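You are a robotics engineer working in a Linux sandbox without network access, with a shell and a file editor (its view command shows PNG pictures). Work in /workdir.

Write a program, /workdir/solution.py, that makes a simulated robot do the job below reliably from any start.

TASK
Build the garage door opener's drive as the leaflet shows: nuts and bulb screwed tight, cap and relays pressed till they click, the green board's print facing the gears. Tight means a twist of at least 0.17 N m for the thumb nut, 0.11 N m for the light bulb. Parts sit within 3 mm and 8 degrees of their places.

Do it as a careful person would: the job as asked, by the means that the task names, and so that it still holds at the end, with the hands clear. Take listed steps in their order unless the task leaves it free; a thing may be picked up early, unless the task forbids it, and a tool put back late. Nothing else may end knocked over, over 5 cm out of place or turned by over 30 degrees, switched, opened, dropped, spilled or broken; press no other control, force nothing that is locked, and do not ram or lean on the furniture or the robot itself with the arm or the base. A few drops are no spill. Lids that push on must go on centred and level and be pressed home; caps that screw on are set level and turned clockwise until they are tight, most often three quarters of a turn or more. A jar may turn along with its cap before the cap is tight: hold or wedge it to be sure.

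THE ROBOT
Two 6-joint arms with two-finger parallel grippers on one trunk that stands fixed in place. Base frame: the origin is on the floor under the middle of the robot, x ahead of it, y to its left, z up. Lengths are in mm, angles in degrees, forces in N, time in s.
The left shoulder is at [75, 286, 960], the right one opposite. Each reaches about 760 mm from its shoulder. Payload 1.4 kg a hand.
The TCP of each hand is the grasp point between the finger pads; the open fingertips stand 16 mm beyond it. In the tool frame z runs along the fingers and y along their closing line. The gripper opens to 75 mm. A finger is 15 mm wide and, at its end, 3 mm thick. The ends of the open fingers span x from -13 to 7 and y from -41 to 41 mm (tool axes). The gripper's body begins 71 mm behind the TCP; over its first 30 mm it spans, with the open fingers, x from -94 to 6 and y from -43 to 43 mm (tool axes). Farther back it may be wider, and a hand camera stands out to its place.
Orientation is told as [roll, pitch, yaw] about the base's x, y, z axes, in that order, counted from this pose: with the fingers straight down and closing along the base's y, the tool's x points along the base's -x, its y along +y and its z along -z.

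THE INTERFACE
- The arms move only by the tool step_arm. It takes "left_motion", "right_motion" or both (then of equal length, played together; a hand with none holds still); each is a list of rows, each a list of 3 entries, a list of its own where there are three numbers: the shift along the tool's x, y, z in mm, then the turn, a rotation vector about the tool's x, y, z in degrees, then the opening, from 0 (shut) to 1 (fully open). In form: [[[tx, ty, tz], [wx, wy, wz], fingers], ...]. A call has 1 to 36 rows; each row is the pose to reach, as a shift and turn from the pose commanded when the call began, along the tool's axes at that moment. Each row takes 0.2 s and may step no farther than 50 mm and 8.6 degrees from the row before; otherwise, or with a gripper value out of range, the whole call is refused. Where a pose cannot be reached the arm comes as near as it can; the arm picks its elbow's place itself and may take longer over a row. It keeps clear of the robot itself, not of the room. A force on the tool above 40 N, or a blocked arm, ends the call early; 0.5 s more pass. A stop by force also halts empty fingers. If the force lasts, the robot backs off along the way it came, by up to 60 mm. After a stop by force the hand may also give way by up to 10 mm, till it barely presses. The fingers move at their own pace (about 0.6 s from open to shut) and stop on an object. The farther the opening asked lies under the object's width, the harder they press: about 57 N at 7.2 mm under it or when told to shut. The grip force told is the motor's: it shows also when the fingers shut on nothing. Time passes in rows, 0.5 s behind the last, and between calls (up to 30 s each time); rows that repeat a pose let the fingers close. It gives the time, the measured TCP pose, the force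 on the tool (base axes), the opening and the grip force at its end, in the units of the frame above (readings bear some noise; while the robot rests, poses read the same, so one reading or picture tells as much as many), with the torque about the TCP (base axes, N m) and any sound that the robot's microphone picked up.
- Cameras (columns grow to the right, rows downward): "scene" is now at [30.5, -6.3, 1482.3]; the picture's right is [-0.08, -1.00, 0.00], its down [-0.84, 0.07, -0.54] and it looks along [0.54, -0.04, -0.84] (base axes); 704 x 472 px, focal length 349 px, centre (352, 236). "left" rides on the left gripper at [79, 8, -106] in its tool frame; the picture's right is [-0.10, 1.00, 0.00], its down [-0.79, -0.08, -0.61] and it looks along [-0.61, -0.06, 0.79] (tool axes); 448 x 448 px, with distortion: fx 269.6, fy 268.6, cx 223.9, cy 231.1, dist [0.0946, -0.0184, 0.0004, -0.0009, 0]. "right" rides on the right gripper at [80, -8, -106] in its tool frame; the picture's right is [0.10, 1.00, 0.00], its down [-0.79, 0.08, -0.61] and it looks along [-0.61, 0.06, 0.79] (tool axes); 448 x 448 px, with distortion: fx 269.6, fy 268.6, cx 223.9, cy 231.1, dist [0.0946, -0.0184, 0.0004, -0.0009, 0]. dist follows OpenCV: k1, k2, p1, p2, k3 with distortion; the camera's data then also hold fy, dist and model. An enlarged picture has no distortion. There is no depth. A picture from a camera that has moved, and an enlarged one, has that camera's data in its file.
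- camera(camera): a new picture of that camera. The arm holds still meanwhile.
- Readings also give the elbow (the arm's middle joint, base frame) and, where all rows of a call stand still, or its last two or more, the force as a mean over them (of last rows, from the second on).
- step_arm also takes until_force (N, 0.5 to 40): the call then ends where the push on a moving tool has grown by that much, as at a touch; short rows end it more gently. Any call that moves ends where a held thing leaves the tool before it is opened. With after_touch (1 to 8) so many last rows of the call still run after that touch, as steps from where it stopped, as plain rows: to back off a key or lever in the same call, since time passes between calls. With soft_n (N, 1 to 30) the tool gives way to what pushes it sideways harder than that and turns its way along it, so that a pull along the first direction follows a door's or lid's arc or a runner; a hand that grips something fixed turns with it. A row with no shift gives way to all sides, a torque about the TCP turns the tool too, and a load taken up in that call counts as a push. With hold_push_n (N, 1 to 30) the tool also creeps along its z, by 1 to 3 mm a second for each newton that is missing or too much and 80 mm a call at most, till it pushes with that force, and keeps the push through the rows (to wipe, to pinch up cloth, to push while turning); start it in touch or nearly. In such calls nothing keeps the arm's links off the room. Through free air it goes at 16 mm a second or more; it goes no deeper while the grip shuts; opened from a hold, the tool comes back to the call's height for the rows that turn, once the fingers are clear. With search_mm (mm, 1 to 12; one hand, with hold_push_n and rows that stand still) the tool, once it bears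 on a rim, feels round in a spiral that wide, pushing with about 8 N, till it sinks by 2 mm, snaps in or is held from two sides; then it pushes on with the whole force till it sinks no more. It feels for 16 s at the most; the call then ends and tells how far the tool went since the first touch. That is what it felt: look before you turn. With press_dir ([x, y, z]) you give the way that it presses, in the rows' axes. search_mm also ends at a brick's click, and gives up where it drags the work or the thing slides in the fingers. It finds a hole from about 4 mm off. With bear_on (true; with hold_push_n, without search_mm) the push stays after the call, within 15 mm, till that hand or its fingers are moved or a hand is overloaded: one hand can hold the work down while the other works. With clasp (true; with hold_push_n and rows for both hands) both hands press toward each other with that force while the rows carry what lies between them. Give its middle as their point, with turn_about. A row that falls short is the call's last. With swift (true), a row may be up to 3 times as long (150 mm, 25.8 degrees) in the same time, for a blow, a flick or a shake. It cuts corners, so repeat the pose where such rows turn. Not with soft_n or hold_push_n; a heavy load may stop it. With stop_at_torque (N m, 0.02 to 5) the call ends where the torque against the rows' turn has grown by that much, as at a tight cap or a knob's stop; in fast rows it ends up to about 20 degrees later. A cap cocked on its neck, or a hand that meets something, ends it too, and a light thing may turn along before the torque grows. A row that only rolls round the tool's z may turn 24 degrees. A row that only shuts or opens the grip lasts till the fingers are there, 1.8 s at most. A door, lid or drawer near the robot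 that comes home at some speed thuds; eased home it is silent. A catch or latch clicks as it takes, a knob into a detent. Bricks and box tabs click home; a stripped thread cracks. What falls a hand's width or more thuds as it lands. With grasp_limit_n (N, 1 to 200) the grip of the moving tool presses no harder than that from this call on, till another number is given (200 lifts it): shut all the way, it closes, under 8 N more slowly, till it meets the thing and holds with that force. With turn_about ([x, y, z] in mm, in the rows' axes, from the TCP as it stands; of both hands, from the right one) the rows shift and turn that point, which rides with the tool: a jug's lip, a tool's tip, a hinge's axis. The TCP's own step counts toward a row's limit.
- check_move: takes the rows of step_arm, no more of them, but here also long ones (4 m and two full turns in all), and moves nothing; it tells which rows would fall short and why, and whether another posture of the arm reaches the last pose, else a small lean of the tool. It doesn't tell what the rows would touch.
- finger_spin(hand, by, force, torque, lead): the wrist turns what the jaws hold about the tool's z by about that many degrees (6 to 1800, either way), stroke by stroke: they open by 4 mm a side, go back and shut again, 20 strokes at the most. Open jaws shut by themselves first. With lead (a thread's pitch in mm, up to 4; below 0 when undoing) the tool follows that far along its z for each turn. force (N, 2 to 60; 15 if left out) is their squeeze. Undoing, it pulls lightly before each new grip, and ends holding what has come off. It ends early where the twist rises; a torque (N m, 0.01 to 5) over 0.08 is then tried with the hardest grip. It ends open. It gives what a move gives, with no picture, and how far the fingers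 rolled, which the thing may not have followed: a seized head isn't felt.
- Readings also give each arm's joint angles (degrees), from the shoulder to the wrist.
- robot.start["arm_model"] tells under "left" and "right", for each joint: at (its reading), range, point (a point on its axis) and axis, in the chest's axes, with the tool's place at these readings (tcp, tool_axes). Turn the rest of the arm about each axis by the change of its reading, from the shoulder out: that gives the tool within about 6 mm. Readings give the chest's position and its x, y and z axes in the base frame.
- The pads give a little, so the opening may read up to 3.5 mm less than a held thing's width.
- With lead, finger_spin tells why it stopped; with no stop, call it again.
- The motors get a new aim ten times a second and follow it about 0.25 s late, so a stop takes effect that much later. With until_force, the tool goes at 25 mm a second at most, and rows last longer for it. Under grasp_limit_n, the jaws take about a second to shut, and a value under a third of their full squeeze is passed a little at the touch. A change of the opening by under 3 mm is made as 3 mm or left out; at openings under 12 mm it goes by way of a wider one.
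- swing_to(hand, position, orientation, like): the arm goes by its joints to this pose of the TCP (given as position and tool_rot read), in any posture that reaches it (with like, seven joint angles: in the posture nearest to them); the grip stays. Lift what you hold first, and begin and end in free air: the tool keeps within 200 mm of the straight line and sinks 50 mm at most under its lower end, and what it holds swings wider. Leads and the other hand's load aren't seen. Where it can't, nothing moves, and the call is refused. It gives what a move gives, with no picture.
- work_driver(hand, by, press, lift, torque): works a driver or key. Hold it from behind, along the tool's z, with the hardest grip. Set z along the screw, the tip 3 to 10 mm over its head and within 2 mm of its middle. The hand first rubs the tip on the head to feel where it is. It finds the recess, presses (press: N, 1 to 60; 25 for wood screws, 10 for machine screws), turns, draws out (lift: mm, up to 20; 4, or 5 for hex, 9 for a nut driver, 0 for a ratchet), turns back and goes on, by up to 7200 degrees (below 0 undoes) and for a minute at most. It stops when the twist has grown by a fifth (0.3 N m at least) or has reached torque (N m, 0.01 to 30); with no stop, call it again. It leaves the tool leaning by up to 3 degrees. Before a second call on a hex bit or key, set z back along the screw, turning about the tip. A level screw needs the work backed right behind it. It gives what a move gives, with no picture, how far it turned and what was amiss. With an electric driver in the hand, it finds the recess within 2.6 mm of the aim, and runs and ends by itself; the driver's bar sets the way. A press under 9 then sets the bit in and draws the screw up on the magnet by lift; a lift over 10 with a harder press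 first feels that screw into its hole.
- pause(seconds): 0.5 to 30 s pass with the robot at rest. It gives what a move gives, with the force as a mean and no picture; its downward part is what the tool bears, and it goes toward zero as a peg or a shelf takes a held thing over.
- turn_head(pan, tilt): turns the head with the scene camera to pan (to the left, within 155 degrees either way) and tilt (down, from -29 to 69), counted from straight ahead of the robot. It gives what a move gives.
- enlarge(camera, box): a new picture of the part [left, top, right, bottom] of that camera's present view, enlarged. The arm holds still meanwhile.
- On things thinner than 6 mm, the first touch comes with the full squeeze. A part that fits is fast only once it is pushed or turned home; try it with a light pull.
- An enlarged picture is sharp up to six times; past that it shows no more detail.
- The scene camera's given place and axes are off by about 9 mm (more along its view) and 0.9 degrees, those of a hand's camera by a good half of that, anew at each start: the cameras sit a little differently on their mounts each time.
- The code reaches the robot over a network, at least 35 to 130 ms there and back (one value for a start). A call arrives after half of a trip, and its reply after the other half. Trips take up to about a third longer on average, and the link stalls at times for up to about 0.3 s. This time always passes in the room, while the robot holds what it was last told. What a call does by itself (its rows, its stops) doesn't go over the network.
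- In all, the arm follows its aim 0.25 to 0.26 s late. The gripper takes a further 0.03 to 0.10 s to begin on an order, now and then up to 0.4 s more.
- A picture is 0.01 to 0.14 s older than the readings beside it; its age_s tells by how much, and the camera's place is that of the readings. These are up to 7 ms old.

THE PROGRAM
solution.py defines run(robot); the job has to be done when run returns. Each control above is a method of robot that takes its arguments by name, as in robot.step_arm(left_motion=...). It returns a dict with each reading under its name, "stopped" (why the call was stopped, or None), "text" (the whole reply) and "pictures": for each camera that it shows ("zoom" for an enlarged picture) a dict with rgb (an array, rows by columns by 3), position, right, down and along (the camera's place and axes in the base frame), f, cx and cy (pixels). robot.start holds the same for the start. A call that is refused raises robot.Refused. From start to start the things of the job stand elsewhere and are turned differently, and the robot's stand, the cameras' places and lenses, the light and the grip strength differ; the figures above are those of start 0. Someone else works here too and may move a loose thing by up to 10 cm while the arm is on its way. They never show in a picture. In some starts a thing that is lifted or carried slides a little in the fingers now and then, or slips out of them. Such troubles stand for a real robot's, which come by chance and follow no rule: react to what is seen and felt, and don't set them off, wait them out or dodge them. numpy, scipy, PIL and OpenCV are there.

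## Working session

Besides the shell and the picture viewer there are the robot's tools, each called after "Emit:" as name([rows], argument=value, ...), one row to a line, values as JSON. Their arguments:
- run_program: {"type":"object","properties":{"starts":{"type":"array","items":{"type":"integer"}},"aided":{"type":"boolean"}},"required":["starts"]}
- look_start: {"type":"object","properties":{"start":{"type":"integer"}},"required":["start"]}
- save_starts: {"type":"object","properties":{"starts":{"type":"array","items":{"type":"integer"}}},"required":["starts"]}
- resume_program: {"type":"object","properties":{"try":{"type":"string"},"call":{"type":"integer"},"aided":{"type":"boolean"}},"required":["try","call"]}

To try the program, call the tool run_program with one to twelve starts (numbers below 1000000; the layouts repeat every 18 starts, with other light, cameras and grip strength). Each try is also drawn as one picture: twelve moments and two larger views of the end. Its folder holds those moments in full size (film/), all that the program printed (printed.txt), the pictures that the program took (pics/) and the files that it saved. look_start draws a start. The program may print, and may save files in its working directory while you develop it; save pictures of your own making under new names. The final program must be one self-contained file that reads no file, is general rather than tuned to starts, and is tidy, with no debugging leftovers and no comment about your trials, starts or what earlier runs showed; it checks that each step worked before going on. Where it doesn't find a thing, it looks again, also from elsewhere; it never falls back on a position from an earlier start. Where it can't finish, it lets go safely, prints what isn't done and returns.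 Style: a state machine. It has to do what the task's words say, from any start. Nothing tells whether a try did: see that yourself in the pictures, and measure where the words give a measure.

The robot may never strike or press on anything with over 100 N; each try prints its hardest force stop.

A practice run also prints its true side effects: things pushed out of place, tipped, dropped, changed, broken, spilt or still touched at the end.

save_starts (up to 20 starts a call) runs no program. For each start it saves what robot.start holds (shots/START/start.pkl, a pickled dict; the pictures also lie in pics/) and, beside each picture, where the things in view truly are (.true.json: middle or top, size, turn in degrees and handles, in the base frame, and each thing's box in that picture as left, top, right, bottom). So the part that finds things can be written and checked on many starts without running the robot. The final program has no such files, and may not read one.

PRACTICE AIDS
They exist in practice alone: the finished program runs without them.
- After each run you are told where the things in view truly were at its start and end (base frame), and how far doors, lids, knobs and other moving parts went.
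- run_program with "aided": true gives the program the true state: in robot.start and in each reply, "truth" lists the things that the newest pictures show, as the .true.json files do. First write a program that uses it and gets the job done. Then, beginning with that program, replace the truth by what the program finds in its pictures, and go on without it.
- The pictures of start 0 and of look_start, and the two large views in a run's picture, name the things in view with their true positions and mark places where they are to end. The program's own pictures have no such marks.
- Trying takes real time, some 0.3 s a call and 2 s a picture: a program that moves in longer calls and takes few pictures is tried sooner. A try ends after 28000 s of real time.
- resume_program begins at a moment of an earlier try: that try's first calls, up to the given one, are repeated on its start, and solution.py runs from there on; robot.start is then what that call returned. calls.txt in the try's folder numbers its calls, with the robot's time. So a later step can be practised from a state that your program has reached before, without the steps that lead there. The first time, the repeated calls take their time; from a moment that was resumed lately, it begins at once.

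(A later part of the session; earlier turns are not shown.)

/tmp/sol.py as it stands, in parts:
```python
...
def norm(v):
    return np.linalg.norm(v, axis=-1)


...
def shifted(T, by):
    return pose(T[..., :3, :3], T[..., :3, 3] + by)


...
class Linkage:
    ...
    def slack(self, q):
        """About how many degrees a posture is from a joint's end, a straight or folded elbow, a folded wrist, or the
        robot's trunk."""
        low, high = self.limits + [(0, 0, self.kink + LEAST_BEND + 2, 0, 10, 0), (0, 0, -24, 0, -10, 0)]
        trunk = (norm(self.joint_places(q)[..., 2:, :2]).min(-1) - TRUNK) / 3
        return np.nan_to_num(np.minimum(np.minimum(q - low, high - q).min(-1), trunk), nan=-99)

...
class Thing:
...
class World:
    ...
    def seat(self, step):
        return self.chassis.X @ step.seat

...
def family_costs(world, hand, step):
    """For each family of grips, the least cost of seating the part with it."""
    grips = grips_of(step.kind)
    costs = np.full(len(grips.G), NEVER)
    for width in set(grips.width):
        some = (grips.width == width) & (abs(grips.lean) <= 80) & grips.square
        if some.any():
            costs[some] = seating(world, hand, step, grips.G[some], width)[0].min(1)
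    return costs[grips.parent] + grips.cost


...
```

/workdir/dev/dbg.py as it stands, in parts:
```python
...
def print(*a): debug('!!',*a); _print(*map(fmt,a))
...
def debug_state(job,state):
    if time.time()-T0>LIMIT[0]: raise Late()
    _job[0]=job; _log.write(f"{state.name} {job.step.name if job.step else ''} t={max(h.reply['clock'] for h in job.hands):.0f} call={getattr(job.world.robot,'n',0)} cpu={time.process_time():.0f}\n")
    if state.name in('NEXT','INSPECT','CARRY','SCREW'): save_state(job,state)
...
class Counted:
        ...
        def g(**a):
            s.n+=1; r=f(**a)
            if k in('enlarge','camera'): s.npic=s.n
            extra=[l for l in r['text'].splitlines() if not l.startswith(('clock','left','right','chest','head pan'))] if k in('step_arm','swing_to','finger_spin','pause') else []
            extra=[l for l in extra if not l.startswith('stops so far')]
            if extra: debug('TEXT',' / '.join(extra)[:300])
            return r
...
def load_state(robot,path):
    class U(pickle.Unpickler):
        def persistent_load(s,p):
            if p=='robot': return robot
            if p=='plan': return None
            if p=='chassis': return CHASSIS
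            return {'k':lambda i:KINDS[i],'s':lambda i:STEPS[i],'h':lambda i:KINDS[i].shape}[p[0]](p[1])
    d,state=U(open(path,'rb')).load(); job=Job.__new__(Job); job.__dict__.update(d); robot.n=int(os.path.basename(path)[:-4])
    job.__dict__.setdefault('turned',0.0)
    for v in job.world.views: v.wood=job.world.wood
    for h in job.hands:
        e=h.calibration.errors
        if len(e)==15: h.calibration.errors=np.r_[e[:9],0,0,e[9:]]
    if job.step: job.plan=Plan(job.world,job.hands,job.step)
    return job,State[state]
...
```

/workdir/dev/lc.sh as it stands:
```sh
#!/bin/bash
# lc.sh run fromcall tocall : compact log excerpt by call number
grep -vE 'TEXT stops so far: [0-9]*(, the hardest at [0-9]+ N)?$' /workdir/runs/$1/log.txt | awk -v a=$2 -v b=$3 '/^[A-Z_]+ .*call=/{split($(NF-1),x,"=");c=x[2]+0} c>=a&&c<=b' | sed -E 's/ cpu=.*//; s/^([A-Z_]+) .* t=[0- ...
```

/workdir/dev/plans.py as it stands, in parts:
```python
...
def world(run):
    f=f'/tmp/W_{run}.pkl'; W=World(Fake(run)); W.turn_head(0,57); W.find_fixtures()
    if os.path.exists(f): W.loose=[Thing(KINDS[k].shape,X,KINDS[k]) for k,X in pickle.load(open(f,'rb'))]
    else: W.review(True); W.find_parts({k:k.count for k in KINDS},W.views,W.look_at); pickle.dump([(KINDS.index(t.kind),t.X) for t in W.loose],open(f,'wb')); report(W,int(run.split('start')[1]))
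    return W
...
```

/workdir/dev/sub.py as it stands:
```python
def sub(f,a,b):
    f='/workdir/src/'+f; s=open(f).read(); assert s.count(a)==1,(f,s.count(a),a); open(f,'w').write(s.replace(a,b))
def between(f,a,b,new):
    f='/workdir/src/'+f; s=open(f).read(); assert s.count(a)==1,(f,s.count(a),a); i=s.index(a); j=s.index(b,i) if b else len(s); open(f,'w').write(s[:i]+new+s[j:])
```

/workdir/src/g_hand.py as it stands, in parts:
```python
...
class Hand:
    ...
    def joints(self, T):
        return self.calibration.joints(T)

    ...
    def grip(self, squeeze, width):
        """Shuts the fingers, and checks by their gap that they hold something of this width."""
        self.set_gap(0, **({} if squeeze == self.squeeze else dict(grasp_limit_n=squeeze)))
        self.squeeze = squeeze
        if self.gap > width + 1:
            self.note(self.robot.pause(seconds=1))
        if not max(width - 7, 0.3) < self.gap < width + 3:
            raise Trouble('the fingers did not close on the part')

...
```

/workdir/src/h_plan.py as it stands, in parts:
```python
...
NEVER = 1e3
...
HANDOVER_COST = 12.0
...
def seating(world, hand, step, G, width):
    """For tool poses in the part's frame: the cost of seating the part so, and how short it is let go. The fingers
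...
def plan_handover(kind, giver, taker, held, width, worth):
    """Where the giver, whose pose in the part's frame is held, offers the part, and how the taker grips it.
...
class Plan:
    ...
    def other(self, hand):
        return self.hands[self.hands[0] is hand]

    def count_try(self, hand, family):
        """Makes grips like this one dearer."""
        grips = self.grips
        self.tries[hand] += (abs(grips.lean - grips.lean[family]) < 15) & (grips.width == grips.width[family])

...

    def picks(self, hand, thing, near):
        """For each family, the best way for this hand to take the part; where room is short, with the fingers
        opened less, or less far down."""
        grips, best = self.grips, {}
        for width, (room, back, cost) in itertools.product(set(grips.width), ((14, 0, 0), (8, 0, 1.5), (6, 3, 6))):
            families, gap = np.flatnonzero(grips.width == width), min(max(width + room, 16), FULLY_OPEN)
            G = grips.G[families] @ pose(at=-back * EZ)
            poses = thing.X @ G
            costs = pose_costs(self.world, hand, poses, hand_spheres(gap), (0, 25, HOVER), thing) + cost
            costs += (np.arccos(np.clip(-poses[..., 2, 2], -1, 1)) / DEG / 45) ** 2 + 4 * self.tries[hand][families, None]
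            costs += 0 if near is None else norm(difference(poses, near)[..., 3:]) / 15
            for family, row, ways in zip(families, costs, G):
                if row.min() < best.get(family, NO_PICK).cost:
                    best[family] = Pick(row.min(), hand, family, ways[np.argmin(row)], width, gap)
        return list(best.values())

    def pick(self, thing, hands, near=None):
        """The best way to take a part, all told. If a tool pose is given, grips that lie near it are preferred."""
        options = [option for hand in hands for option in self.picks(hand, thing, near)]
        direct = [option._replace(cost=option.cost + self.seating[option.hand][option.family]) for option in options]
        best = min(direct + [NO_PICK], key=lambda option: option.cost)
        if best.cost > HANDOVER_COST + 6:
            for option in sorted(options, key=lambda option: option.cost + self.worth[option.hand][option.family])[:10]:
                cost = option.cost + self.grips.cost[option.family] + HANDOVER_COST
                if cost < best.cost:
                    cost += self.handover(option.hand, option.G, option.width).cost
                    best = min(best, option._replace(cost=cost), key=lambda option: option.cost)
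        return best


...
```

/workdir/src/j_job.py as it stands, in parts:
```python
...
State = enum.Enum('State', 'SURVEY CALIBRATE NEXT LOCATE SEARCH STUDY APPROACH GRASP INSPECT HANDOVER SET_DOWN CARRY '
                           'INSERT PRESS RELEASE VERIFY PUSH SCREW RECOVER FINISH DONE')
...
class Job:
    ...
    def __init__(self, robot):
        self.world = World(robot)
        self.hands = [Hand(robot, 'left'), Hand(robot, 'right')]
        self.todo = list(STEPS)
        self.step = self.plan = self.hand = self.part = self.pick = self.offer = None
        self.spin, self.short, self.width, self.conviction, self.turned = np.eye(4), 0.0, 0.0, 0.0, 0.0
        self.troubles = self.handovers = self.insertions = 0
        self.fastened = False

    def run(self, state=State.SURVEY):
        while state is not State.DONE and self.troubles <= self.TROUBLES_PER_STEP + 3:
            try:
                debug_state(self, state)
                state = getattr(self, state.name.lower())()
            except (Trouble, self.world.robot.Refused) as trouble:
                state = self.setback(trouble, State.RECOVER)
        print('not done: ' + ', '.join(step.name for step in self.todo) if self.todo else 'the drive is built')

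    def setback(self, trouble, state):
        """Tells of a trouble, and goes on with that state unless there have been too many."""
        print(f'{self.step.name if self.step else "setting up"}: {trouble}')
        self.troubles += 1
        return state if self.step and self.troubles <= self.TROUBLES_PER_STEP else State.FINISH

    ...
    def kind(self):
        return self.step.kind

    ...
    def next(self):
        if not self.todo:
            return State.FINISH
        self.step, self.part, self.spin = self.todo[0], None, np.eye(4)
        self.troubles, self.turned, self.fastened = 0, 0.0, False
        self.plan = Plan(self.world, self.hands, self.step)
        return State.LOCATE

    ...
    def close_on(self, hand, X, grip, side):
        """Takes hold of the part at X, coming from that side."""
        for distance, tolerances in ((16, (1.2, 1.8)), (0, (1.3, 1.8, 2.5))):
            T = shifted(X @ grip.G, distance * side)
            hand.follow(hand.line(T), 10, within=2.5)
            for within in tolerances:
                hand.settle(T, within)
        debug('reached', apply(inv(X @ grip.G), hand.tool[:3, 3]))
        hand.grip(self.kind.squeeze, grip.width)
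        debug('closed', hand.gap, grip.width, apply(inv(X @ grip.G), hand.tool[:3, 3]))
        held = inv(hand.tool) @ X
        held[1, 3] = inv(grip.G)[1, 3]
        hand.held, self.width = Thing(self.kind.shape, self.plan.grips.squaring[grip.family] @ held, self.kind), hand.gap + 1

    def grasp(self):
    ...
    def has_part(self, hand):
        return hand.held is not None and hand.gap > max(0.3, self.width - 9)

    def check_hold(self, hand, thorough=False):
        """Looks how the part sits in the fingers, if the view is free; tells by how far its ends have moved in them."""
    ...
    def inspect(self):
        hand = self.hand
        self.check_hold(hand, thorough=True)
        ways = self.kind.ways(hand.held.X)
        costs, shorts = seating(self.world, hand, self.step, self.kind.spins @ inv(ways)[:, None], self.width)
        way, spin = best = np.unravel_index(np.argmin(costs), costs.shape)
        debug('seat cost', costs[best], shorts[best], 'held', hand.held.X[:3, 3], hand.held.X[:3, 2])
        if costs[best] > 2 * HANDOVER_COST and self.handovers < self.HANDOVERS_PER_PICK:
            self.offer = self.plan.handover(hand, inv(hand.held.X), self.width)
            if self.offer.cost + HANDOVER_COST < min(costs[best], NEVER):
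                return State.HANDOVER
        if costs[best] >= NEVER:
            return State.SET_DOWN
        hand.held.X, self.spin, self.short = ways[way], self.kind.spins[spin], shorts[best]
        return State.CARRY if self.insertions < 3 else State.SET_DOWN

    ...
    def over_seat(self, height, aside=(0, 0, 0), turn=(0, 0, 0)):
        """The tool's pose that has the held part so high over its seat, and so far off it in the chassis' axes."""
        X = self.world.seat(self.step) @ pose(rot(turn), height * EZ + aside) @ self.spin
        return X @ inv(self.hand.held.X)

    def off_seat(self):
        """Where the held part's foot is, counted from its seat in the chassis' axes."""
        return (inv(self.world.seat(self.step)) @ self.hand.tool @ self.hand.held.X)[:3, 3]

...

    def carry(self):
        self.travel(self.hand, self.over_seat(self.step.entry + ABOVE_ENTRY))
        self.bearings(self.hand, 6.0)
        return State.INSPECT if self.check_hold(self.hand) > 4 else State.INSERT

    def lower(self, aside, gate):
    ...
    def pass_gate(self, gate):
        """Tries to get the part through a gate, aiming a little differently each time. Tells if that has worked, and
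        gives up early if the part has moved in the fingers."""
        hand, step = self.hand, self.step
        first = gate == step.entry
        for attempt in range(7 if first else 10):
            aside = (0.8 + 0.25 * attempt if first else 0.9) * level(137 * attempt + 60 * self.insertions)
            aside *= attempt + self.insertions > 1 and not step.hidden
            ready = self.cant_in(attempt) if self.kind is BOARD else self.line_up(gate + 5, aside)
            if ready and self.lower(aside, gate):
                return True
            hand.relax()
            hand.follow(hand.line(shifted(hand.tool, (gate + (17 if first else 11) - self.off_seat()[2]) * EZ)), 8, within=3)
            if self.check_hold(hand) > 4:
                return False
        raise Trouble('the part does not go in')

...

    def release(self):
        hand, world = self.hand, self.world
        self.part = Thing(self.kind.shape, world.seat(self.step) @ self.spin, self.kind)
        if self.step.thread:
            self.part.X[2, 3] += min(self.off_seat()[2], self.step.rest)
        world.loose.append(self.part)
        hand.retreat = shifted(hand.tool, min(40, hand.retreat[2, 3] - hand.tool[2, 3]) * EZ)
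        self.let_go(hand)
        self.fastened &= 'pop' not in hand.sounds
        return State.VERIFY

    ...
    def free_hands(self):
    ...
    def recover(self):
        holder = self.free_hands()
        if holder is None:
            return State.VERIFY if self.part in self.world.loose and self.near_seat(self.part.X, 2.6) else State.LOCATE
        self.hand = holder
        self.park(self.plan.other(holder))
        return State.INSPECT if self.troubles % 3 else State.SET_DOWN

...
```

```bash
cd /workdir/dev; ./lc.sh 022_start46 755 1010 | sed 's/#[0-9]* bearings [lr] //g' | cut -c1-420;  ./lc.sh 022_start55 765 810 | sed 's/#[0-9]* bearings [lr] //g' | cut -c1-420; ./lc.sh 022_start49 500 560 | sed 's/#[0-9]* bearings [lr] //g' | cut -c1-320
```

```text
INSERT@757 | 0.72 253 [0.33 -0.01 0.22] | aligned [-0.4 0.5 16.0] | lowered 0 [-0.1 -1.0 3.0] 
PRESS@760 | press 7 [0.42 0.27 0.80]  [-0.8, -0.3, 6.7] | TEXT heard: snap | press 12 [0.5 -0.8 -2.0] heard: snap [-1.7, -2.1, 13.6] 
RELEASE@762 
VERIFY@765 | 0.73 279 [-1.3 1.6 0.4] | #148 sight r 0.82 144 [-0.3 0.1 1.6] turn 0.30 | verify 0.82 [-0.2 -0.2 1.5] [0.3 1.5 0.3] 
NEXT@768 
LOCATE@768 | chassis 0.77 698.80 [-0.29 0.21 -0.00 0.00 -0.00 0.13] 
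STUDY@772 | #149 sight r 0.63 280 [-0.1 3.3 1.1] turn 0.20 | mark 0.68 1.00 
APPROACH@775 | #150 sight r 0.64 263 [-1.8 -0.8 1.3] turn 0.90 | pick right 22.20 lean 45 width 60.00 74.00 seat 21.06 tilt 1.15 [607.3 -253.5 759.1] | #151 sight r 0.66 261 [-0.39 0.04 -0.68] turn 0.10 
GRASP@781 | reached [0.23 0.43 0.04] | closed 59.00 60.00 [0.66 0.33 0.30] 
INSPECT@786 | #152 sight r 0.74 281 [0.34 -0.22 0.17] turn 0.60 | mark 0.93 1.00 | seat cost 1001.62 0.00 held [35.8 -0.2 46.4] [-0.70 0.00 -0.71] 
HANDOVER@787 | #153 sight r 0.76 292 [0.38 0.09 -0.16] turn 1.10 | mark 0.94 1.00 | #154 sight l 0.79 265 [-1.8 5.2 -1.2] turn 1.70 | #155 sight l 0.84 249 [1.0 -1.6 -0.1] turn 0.50 | reached [1.0 -1.1 0.7] | closed 2.50 1.60 [0.15 0.53 0.87] 
INSPECT@804 | #156 sight l 0.82 199 [1.5 1.5 0.4] turn 5.10 | seat cost 1030.45 0.00 held [9.1 3.6 -41.6] [-0.24 -0.06 0.97] 
HANDOVER@805 | #157 sight l 0.76 200 [0.6 -2.3 0.2] turn 2.40 | #158 sight r 0.77 199 [2.1 -1.7 -0.0] turn 0.80 | #159 sight r 0.72 184 [-0.03 -0.72 -0.25] turn 0.40 | reached [-1.1 -0.6 -0.1] | closed 58.80 60.00 [-1.8 -0.8 0.6] 
INSPECT@822 | #160 sight r 0.75 286 [-0.12 -0.44 -0.04] turn 0.30 | mark 0.93 1.00 | seat cost 1001.63 0.00 held [38.4 -0.1 45.6] [-0.70 -0.00 -0.71] 
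HANDOVER@823 | #161 sight r 0.76 286 [-0.09 0.19 -0.01] turn 0.20 | mark 0.93 1.00 | #162 sight l 0.81 182 [0.1 -2.1 -1.5] turn 0.40 | #163 sight l 0.72 187 [-0.68 -0.20 -0.02] turn 0.80 | reached [0.13 -0.03 0.47] | closed 59.00 60.00 [0.13 -0.13 0.61] 
INSPECT@838 | #164 sight l 0.77 152 [0.07 -0.14 -0.33] turn 1.40 | mark -0.81 -0.80 | seat cost 1006.46 0.00 held [14.6 -0.3 9.2] [-1.00 0.01 -0.02] 
HANDOVER@839 | #165 sight l 0.78 162 [0.01 -0.05 0.41] turn 1.10 | mark -0.79 -0.80 | #166 sight r 0.67 291 [1.0 2.1 0.2] turn 0.40 | #167 sight r 0.69 291 [-0.23 0.51 -0.12] turn 0.60 | reached [0.99 0.57 -0.91] | closed 58.80 60.00 [-0.2 -0.4 -1.9] | lag l [-0.0 -0.2 0.4 -1.1 0.1 0.8] 
INSPECT@856 | #168 sight r 0.76 286 [-0.8 -2.6 0.6] turn 0.70 | mark 0.92 1.00 | seat cost 1001.60 0.00 held [37.6 0.2 46.0] [-0.70 -0.01 -0.72] 
HANDOVER@857 | #169 sight r 0.77 285 [0.16 0.10 -0.15] turn 0.30 | mark 0.93 1.00 | #170 sight l 0.65 301 [-1.9 -0.6 0.4] turn 0.80 | #171 sight l 0.68 293 [0.87 -0.27 -0.12] turn 0.10 | reached [0.8 -0.2 1.0] | closed 59.00 60.00 [0.1 -0.2 1.4] 
INSPECT@874 | #172 sight l 0.72 286 [0.15 0.24 0.10] turn 0.40 | mark 0.76 1.00 | seat cost 1021.90 0.00 held [-6.0 -0.3 -6.7] [0.34 0.01 0.94] 
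HANDOVER@875 | #173 sight l 0.67 287 [0.03 -0.01 -0.03] turn 0.10 | mark 0.76 1.00 | #174 sight r 0.68 292 [-1.1 0.9 -2.2] turn 0.70 | #175 sight r 0.71 271 [0.89 -0.03 -0.31] turn 0.70 | reached [0.30 0.36 0.12] | closed 58.80 60.00 [0.42 0.85 0.08] 
INSPECT@894 | #176 sight r 0.76 288 [-0.98 -0.29 0.24] turn 0.10 | mark 0.93 1.00 | seat cost 1001.66 0.00 held [37.4 0.0 45.7] [-0.71 -0.01 -0.71] 
HANDOVER@895 | #177 sight r 0.75 284 [-0.20 0.05 -0.08] turn 0.40 | mark 0.93 1.00 | #178 sight l 0.79 180 [0.1 -2.0 -1.0] turn 0.40 | #179 sight l 0.80 188 [0.0 0.4 1.1] turn 0.30 | reached [1.1 -0.3 0.0] | closed 59.00 60.00 [1.3 -0.6 0.1] 
INSPECT@913 | #180 sight l 0.86 176 [0.12 -0.14 -0.38] turn 0.30 | mark -0.55 -0.80 | seat cost 1009.89 0.00 held [12.7 -0.1 4.0] [-0.94 0.00 0.34] 
SET_DOWN@914 | !! board: the part has been put down to be taken anew 
RECOVER@919 
LOCATE@919 | gone board 0.89 | gone relay 0.40 | chassis 0.77 699.40 [-0.29 0.21 -0.00 -0.00 -0.00 0.13] | found board [1.0 0.0] [460.6 411.0 739.5] | found relay [1.2 0.0] [502.2 -201.7 740.4] 
STUDY@925 | #181 sight l 0.58 341 [1.3 -0.1 -1.6] turn 0.50 | mark 0.71 -0.80 
APPROACH@928 | #182 sight l 0.85 197 [-1.8 0.4 1.0] turn 0.40 | pick left 98.05 lean 90 width 60.00 66.00 seat 1001.00 tilt 91.64 [474.1 386.9 734.9] | #183 sight l 0.81 197 [0.02 0.20 -0.21] turn 0.20 
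GRASP@934 | reached [1.5 -0.8 -0.3] | closed 58.80 60.00 [1.0 -0.9 -0.0] 
INSPECT@941 | #184 sight l 0.75 160 [-0.6 1.4 0.8] turn 1.10 | mark -0.88 -0.80 | seat cost 1006.46 0.00 held [36.0 0.3 11.8] [-1.00 -0.01 -0.02] 
HANDOVER@942 | #185 sight l 0.77 178 [0.81 -0.12 -0.33] turn 0.40 | mark -0.87 -0.80 | #186 sight r 0.83 208 [-0.3 2.6 -1.7] turn 1.00 | #187 sight r 0.82 203 [0.17 -0.67 -0.10] turn 0.60 | reached [-0.13 0.62 0.94] | closed 59.00 60.00 [0.0 0.5 1.1] 
INSPECT@959 | #188 sight r 0.87 181 [-0.72 -0.56 -0.02] turn 0.10 | mark -0.22 -0.80 | seat cost 1020.88 0.00 held [4.9 -0.1 -7.0] [-0.34 -0.00 0.94] 
HANDOVER@960 | #189 sight r 0.84 201 [-0.29 -0.04 -0.12] turn 0.90 | mark -0.22 -0.80 | #190 sight l 0.73 290 [0.5 -3.1 0.1] turn 0.80 | #191 sight l 0.76 292 [-0.32 0.82 0.36] turn 0.60 | reached [0.15 0.27 -0.77] | closed 58.80 60.00 [0.21 0.36 -0.32] 
INSPECT@977 | #192 sight l 0.78 293 [-0.29 0.09 0.20] turn 0.60 | mark 0.84 1.00 | seat cost 0.91 0.00 held [23.0 -0.0 49.8] [-0.50 0.01 -0.86] 
CARRY@978 | 0.73 202 [-0.42 -0.41 0.23] | chassis 0.76 695.40 [-0.39 0.21 -0.00 -0.00 -0.00 0.14] | #194 watch l 0.71 208 [1.2 0.4 -0.1 -0.5 -0.4 0.6] | #195 sight l 0.72 273 [0.34 -0.09 0.00] turn 0.50 | mark 0.85 1.00 
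INSERT@982 | 0.76 169 [-1.9 -3.0 0.6] | chassis 0.74 695.40 [-0.41 0.23 -0.00 -0.00 -0.00 0.14] | #197 watch l 0.80 205 [1.2 0.3 -0.1 -0.9 -0.1 0.3] | aligned [2.4 -1.0 34.1] [2.0 0.0 0.0] | lag l [-0.0 -0.7 -0.3 1.1 -0.0 -0.0] | canted -1 [1.5 -1.2 29.7] [-0.1 -8.0 -0.0] | canted -1 [0.9 -0.4 29.9] [0.0 -8.6 -0.3] | canted -1 [-0.6 0.3 24.3] [0.54 -0.55 -0.05] | lag l [0.0 -1.3 0.4 0.4 0.0 -0.1] | lowered 0 [0.1 0.2
RELEASE@1004 
VERIFY@1006 | 0.72 157 [-0.77 -0.07 -0.99] | #202 sight l 0.71 123 [-1.4 -0.1 -0.2] turn 1.80 | mark 0.72 1.00 | verify 0.71 [0.29 0.06 -0.69] [0.9 -0.7 2.0] 
NEXT@1009 
LOCATE@1009 | chassis 0.75 680.50 [-0.32 0.29 -0.00 -0.00 -0.00 0.13] 

STUDY@768 | #151 sight r 0.65 309 [-0.0 1.9 2.3] turn 1.00 | mark 0.66 1.00 
APPROACH@771 | lag l [0.1 -1.1 2.0 -0.8 -0.2 0.0] | #152 sight l 0.72 232 [-2.9 -0.9 2.3] turn 1.00 | pick left 46.06 lean 60 width 64.00 75.00 seat 1021.64 tilt 2.07 [562.0 -146.5 780.8] | lag l [0.1 0.3 -1.1 0.8 0.1 0.1] | #153 sight l 0.67 318 [-0.69 0.19 -0.44] turn 0.80 
GRASP@779 | reached [0.91 -0.27 0.59] | !! board: the fingers did not close on the part 
RECOVER@787 
LOCATE@789 | gone board 0.31 | chassis 0.76 704.00 [-0.04 0.00 -0.00 0.00 -0.00 0.03] | found board [1.1 0.0] [566.4 -148.3 750.8] 
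STUDY@794 | #154 sight r 0.73 267 [2.0 6.1 1.0] turn 0.20 | mark 0.64 1.00 
APPROACH@797 | #155 sight r 0.65 260 [-2.0 -1.5 1.7] turn 1.60 | pick right 44.73 lean 60 width 1.60 16 seat 1014.74 tilt 1.68 [563.0 -146.0 780.0] | lag r [-0.1 -0.6 1.2 -1.6 -0.2 -0.1] | #156 sight r 0.70 211 [0.4 2.1 2.2] turn 0.80 
GRASP@805 | reached [0.2 1.8 0.9] | closed 0.60 1.60 [0.7 0.8 1.1] 

VERIFY@500 | 0.73 542 [-1.1 -1.4 -0.9] | #104 sight l 0.66 111 [0.33 0.27 -0.72] turn 1.20 | verify 0.66 [-0.18 -0.29 -0.08] [0.2 -0.1 1.2] 
NEXT@503 
LOCATE@503 | chassis 0.76 715.71 [0.01 0.07 -0.00 0.00 -0.00 -0.01] 
STUDY@507 | #105 sight r 0.59 127 [3.1 -2.6 1.8] turn 0.50 
APPROACH@510 | #106 sight r 0.56 144 [-2.5 -3.9 -16.0] turn 3.50 | pick right 7.28 lean 50 width 25 39 seat 3.81 tilt 93.30 [478.0 -337.1 760.8] | #107 sight r 0.37 136 [2.3 3.2 -0.7] turn 1.80 | !! second thumb nut: the part is no longer where it was 
RECOVER@516 
LOCATE@517 | chassis 0.76 715.71 [0.00 0.08 -0.00 0.00 -0.00 -0.01] 
STUDY@521 | #108 sight r 0.25 114 [-0.6 -9.9 18.3] turn 3.40 | #109 sight r 0.52 164 [2.8 -0.4 15.1] turn 5.80 
APPROACH@527 | #110 sight r 0.60 144 [-3.3 0.5 -14.4] turn 6.00 | pick right 7.33 lean 50 width 25 39 seat 3.81 tilt 93.47 [477.5 -336.9 762.0] | #111 sight r 0.37 140 [2.4 2.5 -0.8] turn 1.10 | !! second thumb nut: the part is no longer where it was 
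RECOVER@533 
LOCATE@535 | chassis 0.75 715.71 [0.00 0.07 -0.00 0.00 -0.00 -0.01] 
STUDY@539 | #112 sight r 0.37 177 [2.2 -1.3 15.6] turn 176.50 | #113 sight r 0.53 164 [3.4 -0.6 14.5] turn 5.90 
APPROACH@545 | #114 sight r 0.53 141 [-3.4 -0.8 -4.7] turn 1.40 | pick right 8.63 lean 50 width 25 39 seat 3.81 tilt 88.75 [479.9 -337.1 775.7] | #115 sight r 0.58 138 [0.38 -0.61 0.81] turn 0.20 
GRASP@551 | reached [2.0 0.6 -3.9] | closed 23.10 25 [2.1 0.7 -4.0] 
```

```bash
cd /workdir/dev; export OMP_NUM_THREADS=1; python - <<'E'
from sub import *
G,H,J='../src/g_hand.py','../src/h_plan.py','../src/j_job.py'
import inspect,sub as S; print(inspect.getsource(S))
E
```

```text
def sub(f,a,b):
    f='/workdir/src/'+f; s=open(f).read(); assert s.count(a)==1,(f,s.count(a),a); open(f,'w').write(s.replace(a,b))
def between(f,a,b,new):
    f='/workdir/src/'+f; s=open(f).read(); assert s.count(a)==1,(f,s.count(a),a); i=s.index(a); j=s.index(b,i) if b else len(s); open(f,'w').write(s[:i]+new+s[j:])
```

```bash
cd /workdir/dev; export OMP_NUM_THREADS=1; python - <<'E'
from sub import *
G,H,J='g_hand.py','h_plan.py','j_job.py'
sub(G,"< self.gap < width + 3:","< self.gap < width + 1.2:")
between(H,"    def count_try(self, hand, family):","    def picks(self",'''    def alike(self, family):
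        grips = self.grips
        return (abs(grips.lean - grips.lean[family]) < 15) & (grips.width == grips.width[family])

    def count_try(self, hand, family):
        """Makes grips like this one dearer to take."""
        self.tries[hand] += self.alike(family)

    def disappoint(self, hand, family):
        """Takes in that a grip which promised to seat the part does not."""
        if self.seating[hand][family] < NEVER:
            self.seating[hand] += 25 * self.alike(self.grips.parent[family])[self.grips.parent]

    @functools.cached_property
    def crossings(self):
        return {hand: crossings(self.grips, hand, self.other(hand)) for hand in self.hands}

    def worth(self):
        """By hand and family, the cost of getting the part seated, changing hands as often as need be."""
        worth = self.seating
        for _ in range(6):
            onward = {hand: (self.crossings[hand] + worth[self.other(hand)]).min(1) for hand in self.hands}
            worth = {hand: np.minimum(self.seating[hand], self.grips.cost + HANDOVER_COST + onward[hand])
                     for hand in self.hands}
        return worth

    def handover(self, giver, held, width):
        taker = self.other(giver)
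        return plan_handover(self.step.kind, giver, taker, held, width, self.worth()[taker] + 7 * self.tries[taker])

''')
sub(H,"""            for option in sorted(options, key=lambda option: option.cost + self.worth[option.hand][option.family])[:10]:
""","""            worth = self.worth()
            for option in sorted(options, key=lambda option: option.cost + worth[option.hand][option.family])[:10]:
""")
sub(J,"""        if costs[best] > 2 * HANDOVER_COST and self.handovers""","""        if costs[best] >= NEVER:
            self.plan.disappoint(hand, self.family)
        if costs[best] > 2 * HANDOVER_COST and self.handovers""")
sub(J,"""        hand.held, self.width = Thing(self.kind.shape, self.plan.grips.squaring[grip.family] @ held, self.kind), hand.gap + 1
""","""        hand.held = Thing(self.kind.shape, self.plan.grips.squaring[grip.family] @ held, self.kind)
        self.family, self.width = grip.family, hand.gap + 1
""")
sub(J,"self.part = self.pick = self.offer = None","self.part = self.pick = self.offer = self.family = None")
sub(J,"self.troubles = self.handovers = self.insertions = 0","self.visits = self.troubles = self.handovers = self.insertions = 0")
sub(J,"""            try:
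                debug_state(self, state)
""","""            self.visits += 1
            if self.visits % 50 == 0:
                state = self.setback('the step makes no headway', state)
            try:
                debug_state(self, state)
""")
sub(J,"self.troubles, self.turned, self.fastened = 0, 0.0, False","self.visits, self.troubles, self.turned, self.fastened = 0, 0, 0.0, False")
sub(J,"""        return State.INSPECT if self.check_hold(self.hand) > 4 else State.INSERT
""","""        return State.INSERT if self.still_fits() else State.INSPECT
""")
sub(J,"""    def carry(self):
""",'''    def still_fits(self):
        """Looks whether the part sits in the fingers as before, so that the arm reaches its seat."""
        hand = self.hand
        return self.check_hold(hand) < 4 and hand.linkage.slack(hand.joints(self.over_seat(self.step.entry + 5))) > -1

    def carry(self):
''')
sub(J,"""            if self.check_hold(hand) > 4:
                return False
        raise""","""            if not self.still_fits():
                return False
        raise""")
between(J,"    def release(self):","        hand.retreat = shifted(hand.tool, min(40",'''    def leave_in_seat(self):
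        """Counts the part as lying in its seat, till it has been looked at."""
        height = min(self.off_seat()[2], self.step.rest) if self.step.thread else 0
        self.part = Thing(self.kind.shape, shifted(self.world.seat(self.step) @ self.spin, height * EZ), self.kind)
        self.world.loose.append(self.part)

    def release(self):
        hand = self.hand
        self.leave_in_seat()
''')
sub(J,"""        holder = self.free_hands()
        if holder is None:
            return State.VERIFY""","""        if self.hand and self.hand.held and not self.has_part(self.hand) and self.part not in self.world.loose:
            if norm(self.off_seat()[:2]) < 6 and self.off_seat()[2] < self.step.entry + 8:
                self.leave_in_seat()
        holder = self.free_hands()
        if holder is None:
            return State.VERIFY""")
E
grep -n "self.visits\|'turned'" dbg.py; sed -i "s/job.__dict__.setdefault('turned',0.0)/job.__dict__.setdefault('turned',0.0); job.__dict__.setdefault('visits',0); job.__dict__.setdefault('family',0)/" dbg.py
cat > /tmp/a.py <<'E'
from ld import *
import time
job=state('022_start46',786); L,R=job.hands; P=job.plan; g=P.grips
fam=job.pick.family; print(g.lean[fam],g.width[fam],P.seating[R][fam])
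P.count_try(R,fam)
hand,held,w=R,inv(R.held.X),job.width
P.disappoint(R,fam)
for k in range(6):
    t=time.time(); o=P.handover(hand,held,w); hand=P.other(hand); P.count_try(hand,o.family)
    print(hand.side,round(o.cost,1),g.lean[o.family],o.width,o.G[:3,3].round(),round(P.seating[hand][o.family],1),round(time.time()-t,1)); held,w=o.G,o.width
    if P.seating[hand][o.family]<24: break
E
PYTHONPATH=$PYTHONPATH:. python /tmp/a.py
```

```text
64:    job.__dict__.setdefault('turned',0.0)
45 60.0 21.27990035516015
left 43.2 150 60.0 [-0. -4.  7.] 1003.0 17.1
right 23.7 50 1.6 [25. -0. 55.] 23.7 0.0
```

```bash
cd /workdir/runs; for r in 02[12]_*; do awk -v r=$r '/^[A-Z_]+ .*call=/{if($1=="CARRY"&&c>8)print r,$2,$3,c; c=0} /seat cost/{c=$3}' $r/log.txt; done; echo; for r in 02[12]_*; do echo -n "$r: "; awk '/^HANDOVER/{k=$2 $3; sub(/t=.*/,"",k); n[k]++} END{for(k in n) printf "%s %d, ",k,n[k]; print ""}' $r/log.txt; done
```

```text
021_start36 lower bushing 12.37
021_start36 upper bushing 12.51
021_start36 board t=1992 19.35
021_start38 lower bushing 11.23
021_start38 plate t=440 9.68
021_start38 upper bushing 11.40
021_start38 upper bushing 13.01
021_start38 upper bushing 10.32
021_start39 lower bushing 11.98
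021_start39 upper bushing 11.26
021_start39 board t=1289 11.41
021_start40 lower bushing 8.45
021_start40 upper bushing 18.40
021_start40 upper bushing 9.44
021_start41 lower bushing 9.67
021_start41 upper bushing 14.46
021_start42 lower bushing 11.05
021_start42 upper bushing 11.99
021_start42 upper bushing 15.19
021_start43 upper bushing 10.98
021_start44 lower bushing 14.58
021_start44 upper bushing 13.79
022_start46 lower bushing 9.26
022_start46 upper bushing 12.20
022_start47 lower bushing 12.14
022_start47 upper bushing 11.56
022_start47 board t=1619 8.90
022_start47 bulb t=1981 8.81
022_start48 lower bushing 13.15
022_start48 upper bushing 11.52
022_start49 lower bushing 9.46
022_start49 upper bushing 12.75
022_start49 board t=1624 10.35
022_start49 first relay 9.38
022_start50 lower bushing 11.01
022_start50 upper bushing 10.36
022_start51 lower bushing 11.85
022_start51 upper bushing 12.39
022_start52 lower bushing 13.08
022_start52 upper bushing 12.58
022_start52 board t=1602 9.66
022_start52 bulb t=1878 17.12
022_start53 lower bushing 9.14
022_start53 upper bushing 9.72
022_start55 lower bushing 9.56
022_start55 upper bushing 14.25
022_start55 cap t=1442 14.23
022_start55 board t=1593 10.44
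022_start63 lower bushing 8.09
022_start63 upper bushing 9.22

021_start36: board 8, firstrelay 1, plate 1, bulb 1, secondrelay 1, 
021_start37: 
021_start38: upperbushing 1, cap 1, firstrelay 1, 
021_start39: firstrelay 3, bulb 1, 
021_start40: board 3, firstrelay 1, bulb 1, 
021_start41: plate 1, 
021_start42: capacitor 1, firstrelay 1, bulb 2, secondrelay 1, 
021_start43: firstrelay 1, plate 1, secondrelay 1, 
021_start44: capacitor 1, secondrelay 2, 
021_start45: board 3, firstrelay 5, secondrelay 7, 
022_start46: upperbushing 1, capacitor 1, board 9, firstrelay 2, bulb 1, secondrelay 1, 
022_start47: cap 1, secondrelay 3, 
022_start48: 
022_start49: upperbushing 1, capacitor 1, board 3, bulb 3, 
022_start50: sprocket 2, capacitor 1, board 3, firstrelay 1, bulb 3, secondrelay 2, 
022_start51: upperbushing 1, secondthumb 2, firstrelay 1, secondrelay 2, 
022_start52: board 2, firstrelay 1, plate 1, secondrelay 1, 
022_start53: cap 1, capacitor 1, board 5, bulb 1, secondrelay 1, 
022_start55: upperbushing 1, secondthumb 2, capacitor 1, board 2, firstrelay 1, bulb 1, secondrelay 2, 
022_start63: board 3, firstrelay 1, secondrelay 1, 
```

```bash
cd /workdir/dev; export OMP_NUM_THREADS=1; python - <<'E'
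from sub import *
H='h_plan.py'
sub(H,'''    """For each family of grips, the least cost of seating the part with it."""''','''    """For each family of grips, the least cost of seating the part with it. A grip that would barely do is dear,
    since no grip comes out just as planned."""''')
sub(H,"    return costs[grips.parent] + grips.cost\n","    return (costs + np.clip(1.5 * (costs - 15), 0, 30))[grips.parent] + grips.cost\n")
E
PYTHONPATH=$PYTHONPATH:. python /tmp/a.py; cat build.py; python build.py /tmp/sol.py; awk 'length>120{print FILENAME":"FNR": "length}' ../src/*.py
```

```text
45 60.0 28.44975088790038
left 50.5 150 60.0 [-0. -4.  7.] 1033.0 17.5
right 31.0 50 1.6 [25. -0. 55.] 31.0 0.1
left 31.5 60 1.6 [-26.   0.  54.] 1044.7 0.1
right 15.8 130 60.0 [-0. -7.  9.] 1033.0 0.1
left 0.7 30 60.0 [-0. -5. 55.] 0.9 0.1
import ast,glob,sys
HEAD='''"""Builds the garage door opener's drive with two arms, part by part in the leaflet's order.

The chassis, the trays and the parts are found by fitting their shapes to the edges in the cameras' pictures. The
same pictures teach where the hands truly are. Each part is looked at closely, taken, passed from hand to hand if
it lies the wrong way round, seated, pressed or screwed home, and looked at again before the next one is begun.
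Lengths are in mm, angles in degrees, forces in N; a pose is a 4 x 4 matrix in the base frame.
"""
import collections
import enum
import functools
import itertools

import cv2
import numpy as np
import scipy.spatial.distance

'''
def build():
    parts=[]
    for f in sorted(glob.glob('/workdir/src/[a-y]_*.py')):
        s=open(f).read(); L=s.split('\n'); drop=set()
        for n in ast.walk(ast.parse(s)):
            if isinstance(n,ast.Expr) and isinstance(n.value,ast.Call) and getattr(n.value.func,'id','').startswith('debug'): drop|=set(range(n.lineno-1,n.end_lineno))
        parts.append('\n'.join(l for i,l in enumerate(L) if i not in drop).strip('\n')+'\n')
    s=HEAD+'\n\n'.join(parts); ast.parse(s); assert 'debug' not in s
    return s
if __name__=='__main__':
    s=build(); open(sys.argv[1],'w').write(s); L=s.split('\n')
    print(len(L),'lines; over 120:',sum(len(l)>120 for l in L),'max',max(map(len,L)))
2655 lines; over 120: 26 max 165
../src/b_shape.py:83: 123
../src/c_vision.py:219: 121
../src/d_things.py:240: 165
../src/f_world.py:155: 123
../src/f_world.py:254: 125
../src/f_world.py:291: 122
../src/f_world.py:300: 127
../src/f_world.py:301: 123
../src/f_world.py:320: 123
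../src/g_hand.py:167: 121
../src/g_hand.py:209: 129
../src/g_hand.py:265: 121
../src/h_plan.py:86: 124
../src/h_plan.py:123: 123
../src/h_plan.py:164: 122
../src/h_plan.py:224: 122
../src/h_plan.py:287: 128
../src/h_plan.py:329: 124
../src/h_plan.py:346: 129
../src/j_job.py:54: 123
../src/j_job.py:184: 124
../src/j_job.py:197: 133
../src/j_job.py:237: 137
../src/j_job.py:392: 125
../src/j_job.py:467: 125
../src/j_job.py:521: 137
../src/j_job.py:578: 122
../src/j_job.py:591: 125
```

```bash
cd /workdir; cat src/a_geometry.py src/b_shape.py
```

```text
# ---------------------------------------------------------------------------------------------
# Geometry: poses are 4 x 4 matrices, lengths are in mm and angles in degrees
# ---------------------------------------------------------------------------------------------
EX, EY, EZ = np.eye(3)
DEG = np.pi / 180
FINGERS_DOWN = np.diag([-1.0, 1.0, -1.0])


def norm(v):
    return np.linalg.norm(v, axis=-1)


def unit(v):
    v = np.asarray(v, float)
    return v / np.maximum(norm(v), 1e-9)[..., None]


def cross(a, b):
    a, b = np.asarray(a, float), np.asarray(b, float)
    return a[..., [1, 2, 0]] * b[..., [2, 0, 1]] - a[..., [2, 0, 1]] * b[..., [1, 2, 0]]


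def rot(vector):
    """The rotation matrix of a rotation vector."""
    return cv2.Rodrigues(np.asarray(vector, float) * DEG)[0]


def rotvec(R):
    """The rotation vectors of rotation matrices."""
    skew = (R[..., [2, 0, 1], [1, 2, 0]] - R[..., [1, 2, 0], [2, 0, 1]]) / 2
    cosine = (R[..., 0, 0] + R[..., 1, 1] + R[..., 2, 2] - 1) / 2
    return unit(skew) * np.arctan2(norm(skew), cosine)[..., None] / DEG


def turns(axis, degrees):
    """Rotation matrices about the x, y or z axis (0, 1, 2), for any array of angles."""
    degrees = np.asarray(degrees, float)
    R = np.zeros(degrees.shape + (3, 3))
    a, b = (axis + 1) % 3, (axis + 2) % 3
    R[..., axis, axis] = 1
    R[..., a, a] = R[..., b, b] = np.cos(degrees * DEG)
    R[..., b, a] = np.sin(degrees * DEG)
    R[..., a, b] = -R[..., b, a]
    return R


def pose(R=np.eye(3), at=(0, 0, 0)):
    T = np.zeros(np.broadcast_shapes(R.shape[:-2], np.shape(at)[:-1]) + (4, 4))
    T[..., :3, :3], T[..., :3, 3], T[..., 3, 3] = R, at, 1
    return T


def inv(T):
    back = np.swapaxes(T[..., :3, :3], -1, -2)
    return pose(back, -(back @ T[..., :3, 3:])[..., 0])


def apply(T, points):
    """Points moved by one pose, or by each of an array of poses."""
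    offset = T[:3, 3] if T.ndim == 2 else T[..., None, :3, 3]
    return np.asarray(points, float) @ np.swapaxes(T[..., :3, :3], -1, -2) + offset


def shifted(T, by):
    return pose(T[..., :3, :3], T[..., :3, 3] + by)


def turned(T, vector, about):
    """T turned about a point; the vector and the point are in T's parent frame."""
    R = rot(vector)
    return pose(R, about - R @ about) @ T


def nudged(T, step):
    """T shifted by step[:3] and turned about its own origin by step[3:], in its parent's axes."""
    return pose(rot(step[3:]) @ T[:3, :3], T[:3, 3] + step[:3])


def difference(A, B):
    """The step that nudges B to A."""
    return np.concatenate([A[..., :3, 3] - B[..., :3, 3], rotvec(A @ inv(B))], -1)


def angle(a, b):
    return np.arccos(np.clip(unit(a) @ unit(b), -1, 1)) / DEG


def arc(a, b):
    """The shortest rotation vector that takes direction a to direction b."""
    axis = cross(a, b)
    if norm(axis) < 1e-6:
        axis = cross(a, EX if abs(unit(a)[0]) < 0.9 else EY)
    return unit(axis) * angle(a, b)


def heading(v):
    return np.arctan2(v[..., 1], v[..., 0]) / DEG


def level(bearing):
    """The horizontal unit vector of a heading."""
    return turns(2, bearing)[..., 0]


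def wrap(degrees, period=360):
    return (degrees + period / 2) % period - period / 2


def aim(bearing, lean, roll=0.0):
    """Tool axes: fingers down with the camera behind, leant toward the bearing, then sideways."""
    return turns(2, bearing) @ turns(1, -np.asarray(lean)) @ turns(0, roll) @ FINGERS_DOWN


def from_rpy(rpy):
    return aim(rpy[2], -rpy[1], rpy[0])


def to_rpy(R):
    R = R @ FINGERS_DOWN
    return [heading(R[2, [2, 1]]), -np.arcsin(R[2, 0]) / DEG, heading(R[:, 0])]


def spread(shift, turn):
    """The information matrix of a pose known to so many mm and degrees."""
    return np.diag(1 / np.r_[np.broadcast_to(shift, 3), np.broadcast_to(turn, 3)] ** 2)


def recentred(information, arm):
    """An information matrix for nudges about a point that lies at arm from the present one."""
    lever = np.eye(6)
    lever[:3, 3:] = cross(arm, np.eye(3)).T * DEG
    return lever.T @ information @ lever


def in_axes(information, R):
    """An information matrix given along the axes R, restated in their parent's axes."""
    both = np.kron(np.eye(2), R[:3, :3])
    return both @ information @ both.T
# ---------------------------------------------------------------------------------------------
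# Shapes: the edges that a camera can see of a thing, and the solids that hide or block others
# ---------------------------------------------------------------------------------------------
class Shape:
    def __init__(self, spacing=1.2):
        self.spacing = spacing
        self.edges = np.zeros((0, 7))     # point, tangent, weight
        self.flanks = np.zeros((0, 10))   # point on axis, axis, radius, slope, side, weight
        self.tubes = np.zeros((0, 10))    # foot, axis, length, outer and inner radius, radius with teeth
        self.boxes = np.zeros((0, 6))     # lowest and highest corner
        self.globe = None                 # centre, radius, and the height where it begins

    def path(self, points, weight=1.0, closed=False):
        points = np.array(points, float)
        for a, b in zip(points, np.roll(points, -1, 0) if closed else points[1:]):
            n = max(1, round(np.linalg.norm(b - a) / self.spacing))
            along = a + np.outer((np.arange(n) + 0.5) / n, b - a)
            self.edges = np.r_[self.edges, np.c_[along, np.tile(np.r_[unit(b - a), weight], (n, 1))]]
        return self

    def ring(self, centre, radius, axis=EZ, weight=1.0):
        n = max(14, round(2 * np.pi * radius / self.spacing))
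        u = unit(cross(axis, EY))
        phi = np.arange(n)[:, None] * 2 * np.pi / n
        out = np.cos(phi) * u + np.sin(phi) * cross(axis, u)
        self.edges = np.r_[self.edges, np.c_[centre + radius * out, cross(axis, out), np.full(n, weight)]]
        return self

    def lathe(self, profile, at=(0, 0, 0), axis=EZ, bore=0.0):
        """A turned body. The profile lists (radius, height, weight of the edge there), upward."""
        at = np.array(at, float)
        for r, h, weight in profile:
            self.ring(at + h * axis, r, axis, weight)
        for (r0, h0, _), (r1, h1, _) in zip(profile, profile[1:]):
            if h1 <= h0:
                continue
            n = max(1, round((h1 - h0) / self.spacing))
            for t in (np.arange(n) + 0.5) / n:
                row = np.r_[at + (h0 + t * (h1 - h0)) * axis, axis, r0 + t * (r1 - r0), (r1 - r0) / (h1 - h0)]
                self.flanks = np.r_[self.flanks, [np.r_[row, 1, 1], np.r_[row, -1, 1]]]
            self.tube(at + h0 * axis, h1 - h0, min(r0, r1), bore, axis, max(r0, r1))
        return self

    def ball(self, height, radius, lowest):
        """A globe on the z axis, above the given latitude."""
        latitudes = np.linspace(lowest, 88, 9) * DEG
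        profile = np.c_[radius * np.cos(latitudes), height + radius * np.sin(latitudes)]
        for (r0, h0), (r1, h1) in zip(profile, profile[1:]):
            self.tube(h0 * EZ, h1 - h0, min(r0, r1), widest=max(r0, r1))
        self.globe = height * EZ, radius, profile[0, 1]
        return self

    def tube(self, foot, length, outer, inner=0.0, axis=EZ, widest=0.0):
        self.tubes = np.r_[self.tubes, [np.r_[foot, axis, length, outer, inner, max(outer, widest)]]]
        return self

    def teeth(self, count, root, tip, low, high, bore, pointed=False):
        tooth = ((root, -0.5), (tip, 0)) if pointed else ((root, -0.37), (tip, -0.13), (tip, 0.13), (root, 0.37))
        corners = np.array([r * level(360 * (k + d) / count) for k in range(count) for r, d in tooth])
        fine, self.spacing = self.spacing, 1.0 if pointed else min(3.0, 60 / count)
        for z in (low, high):
            self.path(corners + z * EZ, 0.5, closed=True)
        self.spacing = 4.5
        for corner in corners[norm(corners) > (root + tip) / 2]:
            self.path([corner + low * EZ, corner + high * EZ], 0.5)
        self.spacing = fine
        return self.tube(low * EZ, high - low, root, bore, widest=tip)

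    def box(self, low, high, weight=1.0):
        self.boxes = np.r_[self.boxes, [np.r_[low, high]]]
        if weight:
            corners = [(low[0], low[1]), (high[0], low[1]), (high[0], high[1]), (low[0], high[1])]
            for z in (low[2], high[2]):
                self.path([(*c, z) for c in corners], weight, closed=True)
            for c in corners:
                self.path([(*c, low[2]), (*c, high[2])], weight)
        return self

    def bevelled_box(self, low, high, bevel):
        for k, inset in enumerate(bevel * (1 - np.eye(3))):
            self.box(low + inset, high - inset, 0)
            for face in (low[k], high[k]):
                corners = np.where([(0, 0), (0, 1), (1, 1), (1, 0)], np.delete(high, k) - bevel, np.delete(low, k) + bevel)
                self.path(np.insert(corners, k, face, 1), 0.7, closed=True)
        return self

    def outline(self, eye):
        """Points, tangents and weights of all edges for an eye at this place, hidden or not."""
        centre, axis, (radius, slope, side, weight) = self.flanks[:, :3], self.flanks[:, 3:6], self.flanks[:, 6:].T
        up = np.sum((eye - centre) * axis, 1)
        out = eye - centre - up[:, None] * axis
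        cosine = (radius + slope * up) / np.maximum(np.linalg.norm(out, axis=1), 1e-6)
        out = unit(out)
        out = cosine[:, None] * out + (side * np.sqrt(np.maximum(1 - cosine ** 2, 0)))[:, None] * cross(axis, out)
        flank = np.c_[centre + radius[:, None] * out, unit(axis + slope[:, None] * out), weight * (abs(cosine) < 1)]
        if self.globe is None:
            return np.r_[self.edges, flank]
        centre, radius, lowest = self.globe
        toward, sine = unit(eye - centre), min(1.0, radius / norm(eye - centre))
        out = level(np.arange(0, 360, 4.0)) @ rot(arc(EZ, toward)).T
        rim = centre + radius * (sine * toward + np.sqrt(1 - sine ** 2) * out)
        return np.r_[self.edges, flank, np.c_[rim, cross(toward, out), rim[:, 2] > lowest]]

    def hulls(self):
        """For each solid, points whose convex hull it is."""
        phi = np.arange(14)[:, None] * 2 * np.pi / 14
        for row in self.tubes:
            u = unit(cross(row[3:6], EY))
            rim = row[:3] + (row[7] + row[9]) / 2 * (np.cos(phi) * u + np.sin(phi) * cross(row[3:6], u))
            yield np.r_[rim, rim + row[6] * row[3:6]]
        for row in self.boxes:
            yield np.array(list(itertools.product(*row.reshape(2, 3).T)))

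    def hides(self, points, eye, grow=-0.12):
        """Which points the solids, grown by so much, hide from the eye."""
        ray = (points - eye).astype(np.float32)
        end = (1 - 0.3 / np.linalg.norm(ray, axis=1))[:, None]
        hidden = np.zeros(len(points), bool)
        with np.errstate(divide='ignore', invalid='ignore'):
            if len(self.boxes):
                near, far = 0, end
                for k in range(3):
                    a = (self.boxes[:, k] - grow - eye[k]).astype(np.float32) / ray[:, k, None]
                    b = (self.boxes[:, k + 3] + grow - eye[k]).astype(np.float32) / ray[:, k, None]
                    near, far = np.maximum(near, np.minimum(a, b)), np.minimum(far, np.maximum(a, b))
                hidden |= (near < far).any(1)
            if len(self.tubes):
                axis, (length, outer, inner) = self.tubes[:, 3:6], self.tubes[:, 6:9].T
                start = eye - self.tubes[:, :3]
                height, climb = np.sum(start * axis, 1), ray @ axis.T
                start = start - height[:, None] * axis
                a, b = (-grow - height) / climb, (length + grow - height) / climb
                square = np.sum(ray ** 2, 1)[:, None] - climb ** 2
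                middle = -(ray @ start.T) / square
                miss = np.sum(start ** 2, 1) - middle ** 2 * square
                half = np.sqrt(((outer + grow) ** 2 - miss) / square)
                near = np.maximum(np.maximum(np.minimum(a, b), middle - half), 0)
                far = np.minimum(np.minimum(np.maximum(a, b), middle + half), end)
                half = np.sqrt((np.where(inner > 0, inner - grow, 0) ** 2 - miss) / square)
                hidden |= ((near < far) & ~((near > middle - half) & (far < middle + half))).any(1)
        return hidden

    def distance(self, points):
        """How far each point is from the nearest solid; bores count as filled."""
        best = np.full(len(points), 1e3)
        if len(self.boxes):
            out = np.maximum(self.boxes[:, :3] - points[:, None], points[:, None] - self.boxes[:, 3:])
            best = np.min(np.linalg.norm(np.maximum(out, 0), axis=2) + np.minimum(out.max(2), 0), 1)
        if len(self.tubes):
            axis, length, outer = self.tubes[:, 3:6], self.tubes[:, 6], self.tubes[:, 9]
            off = points[:, None] - self.tubes[:, :3]
            height = np.sum(off * axis, 2)
            side = np.sqrt(np.maximum(np.sum(off ** 2, 2) - height ** 2, 0)) - outer
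            over = np.maximum(-height, height - length)
            gap = np.hypot(np.maximum(side, 0), np.maximum(over, 0)) + np.minimum(np.maximum(side, over), 0)
            best = np.minimum(best, gap.min(1))
        return best
```

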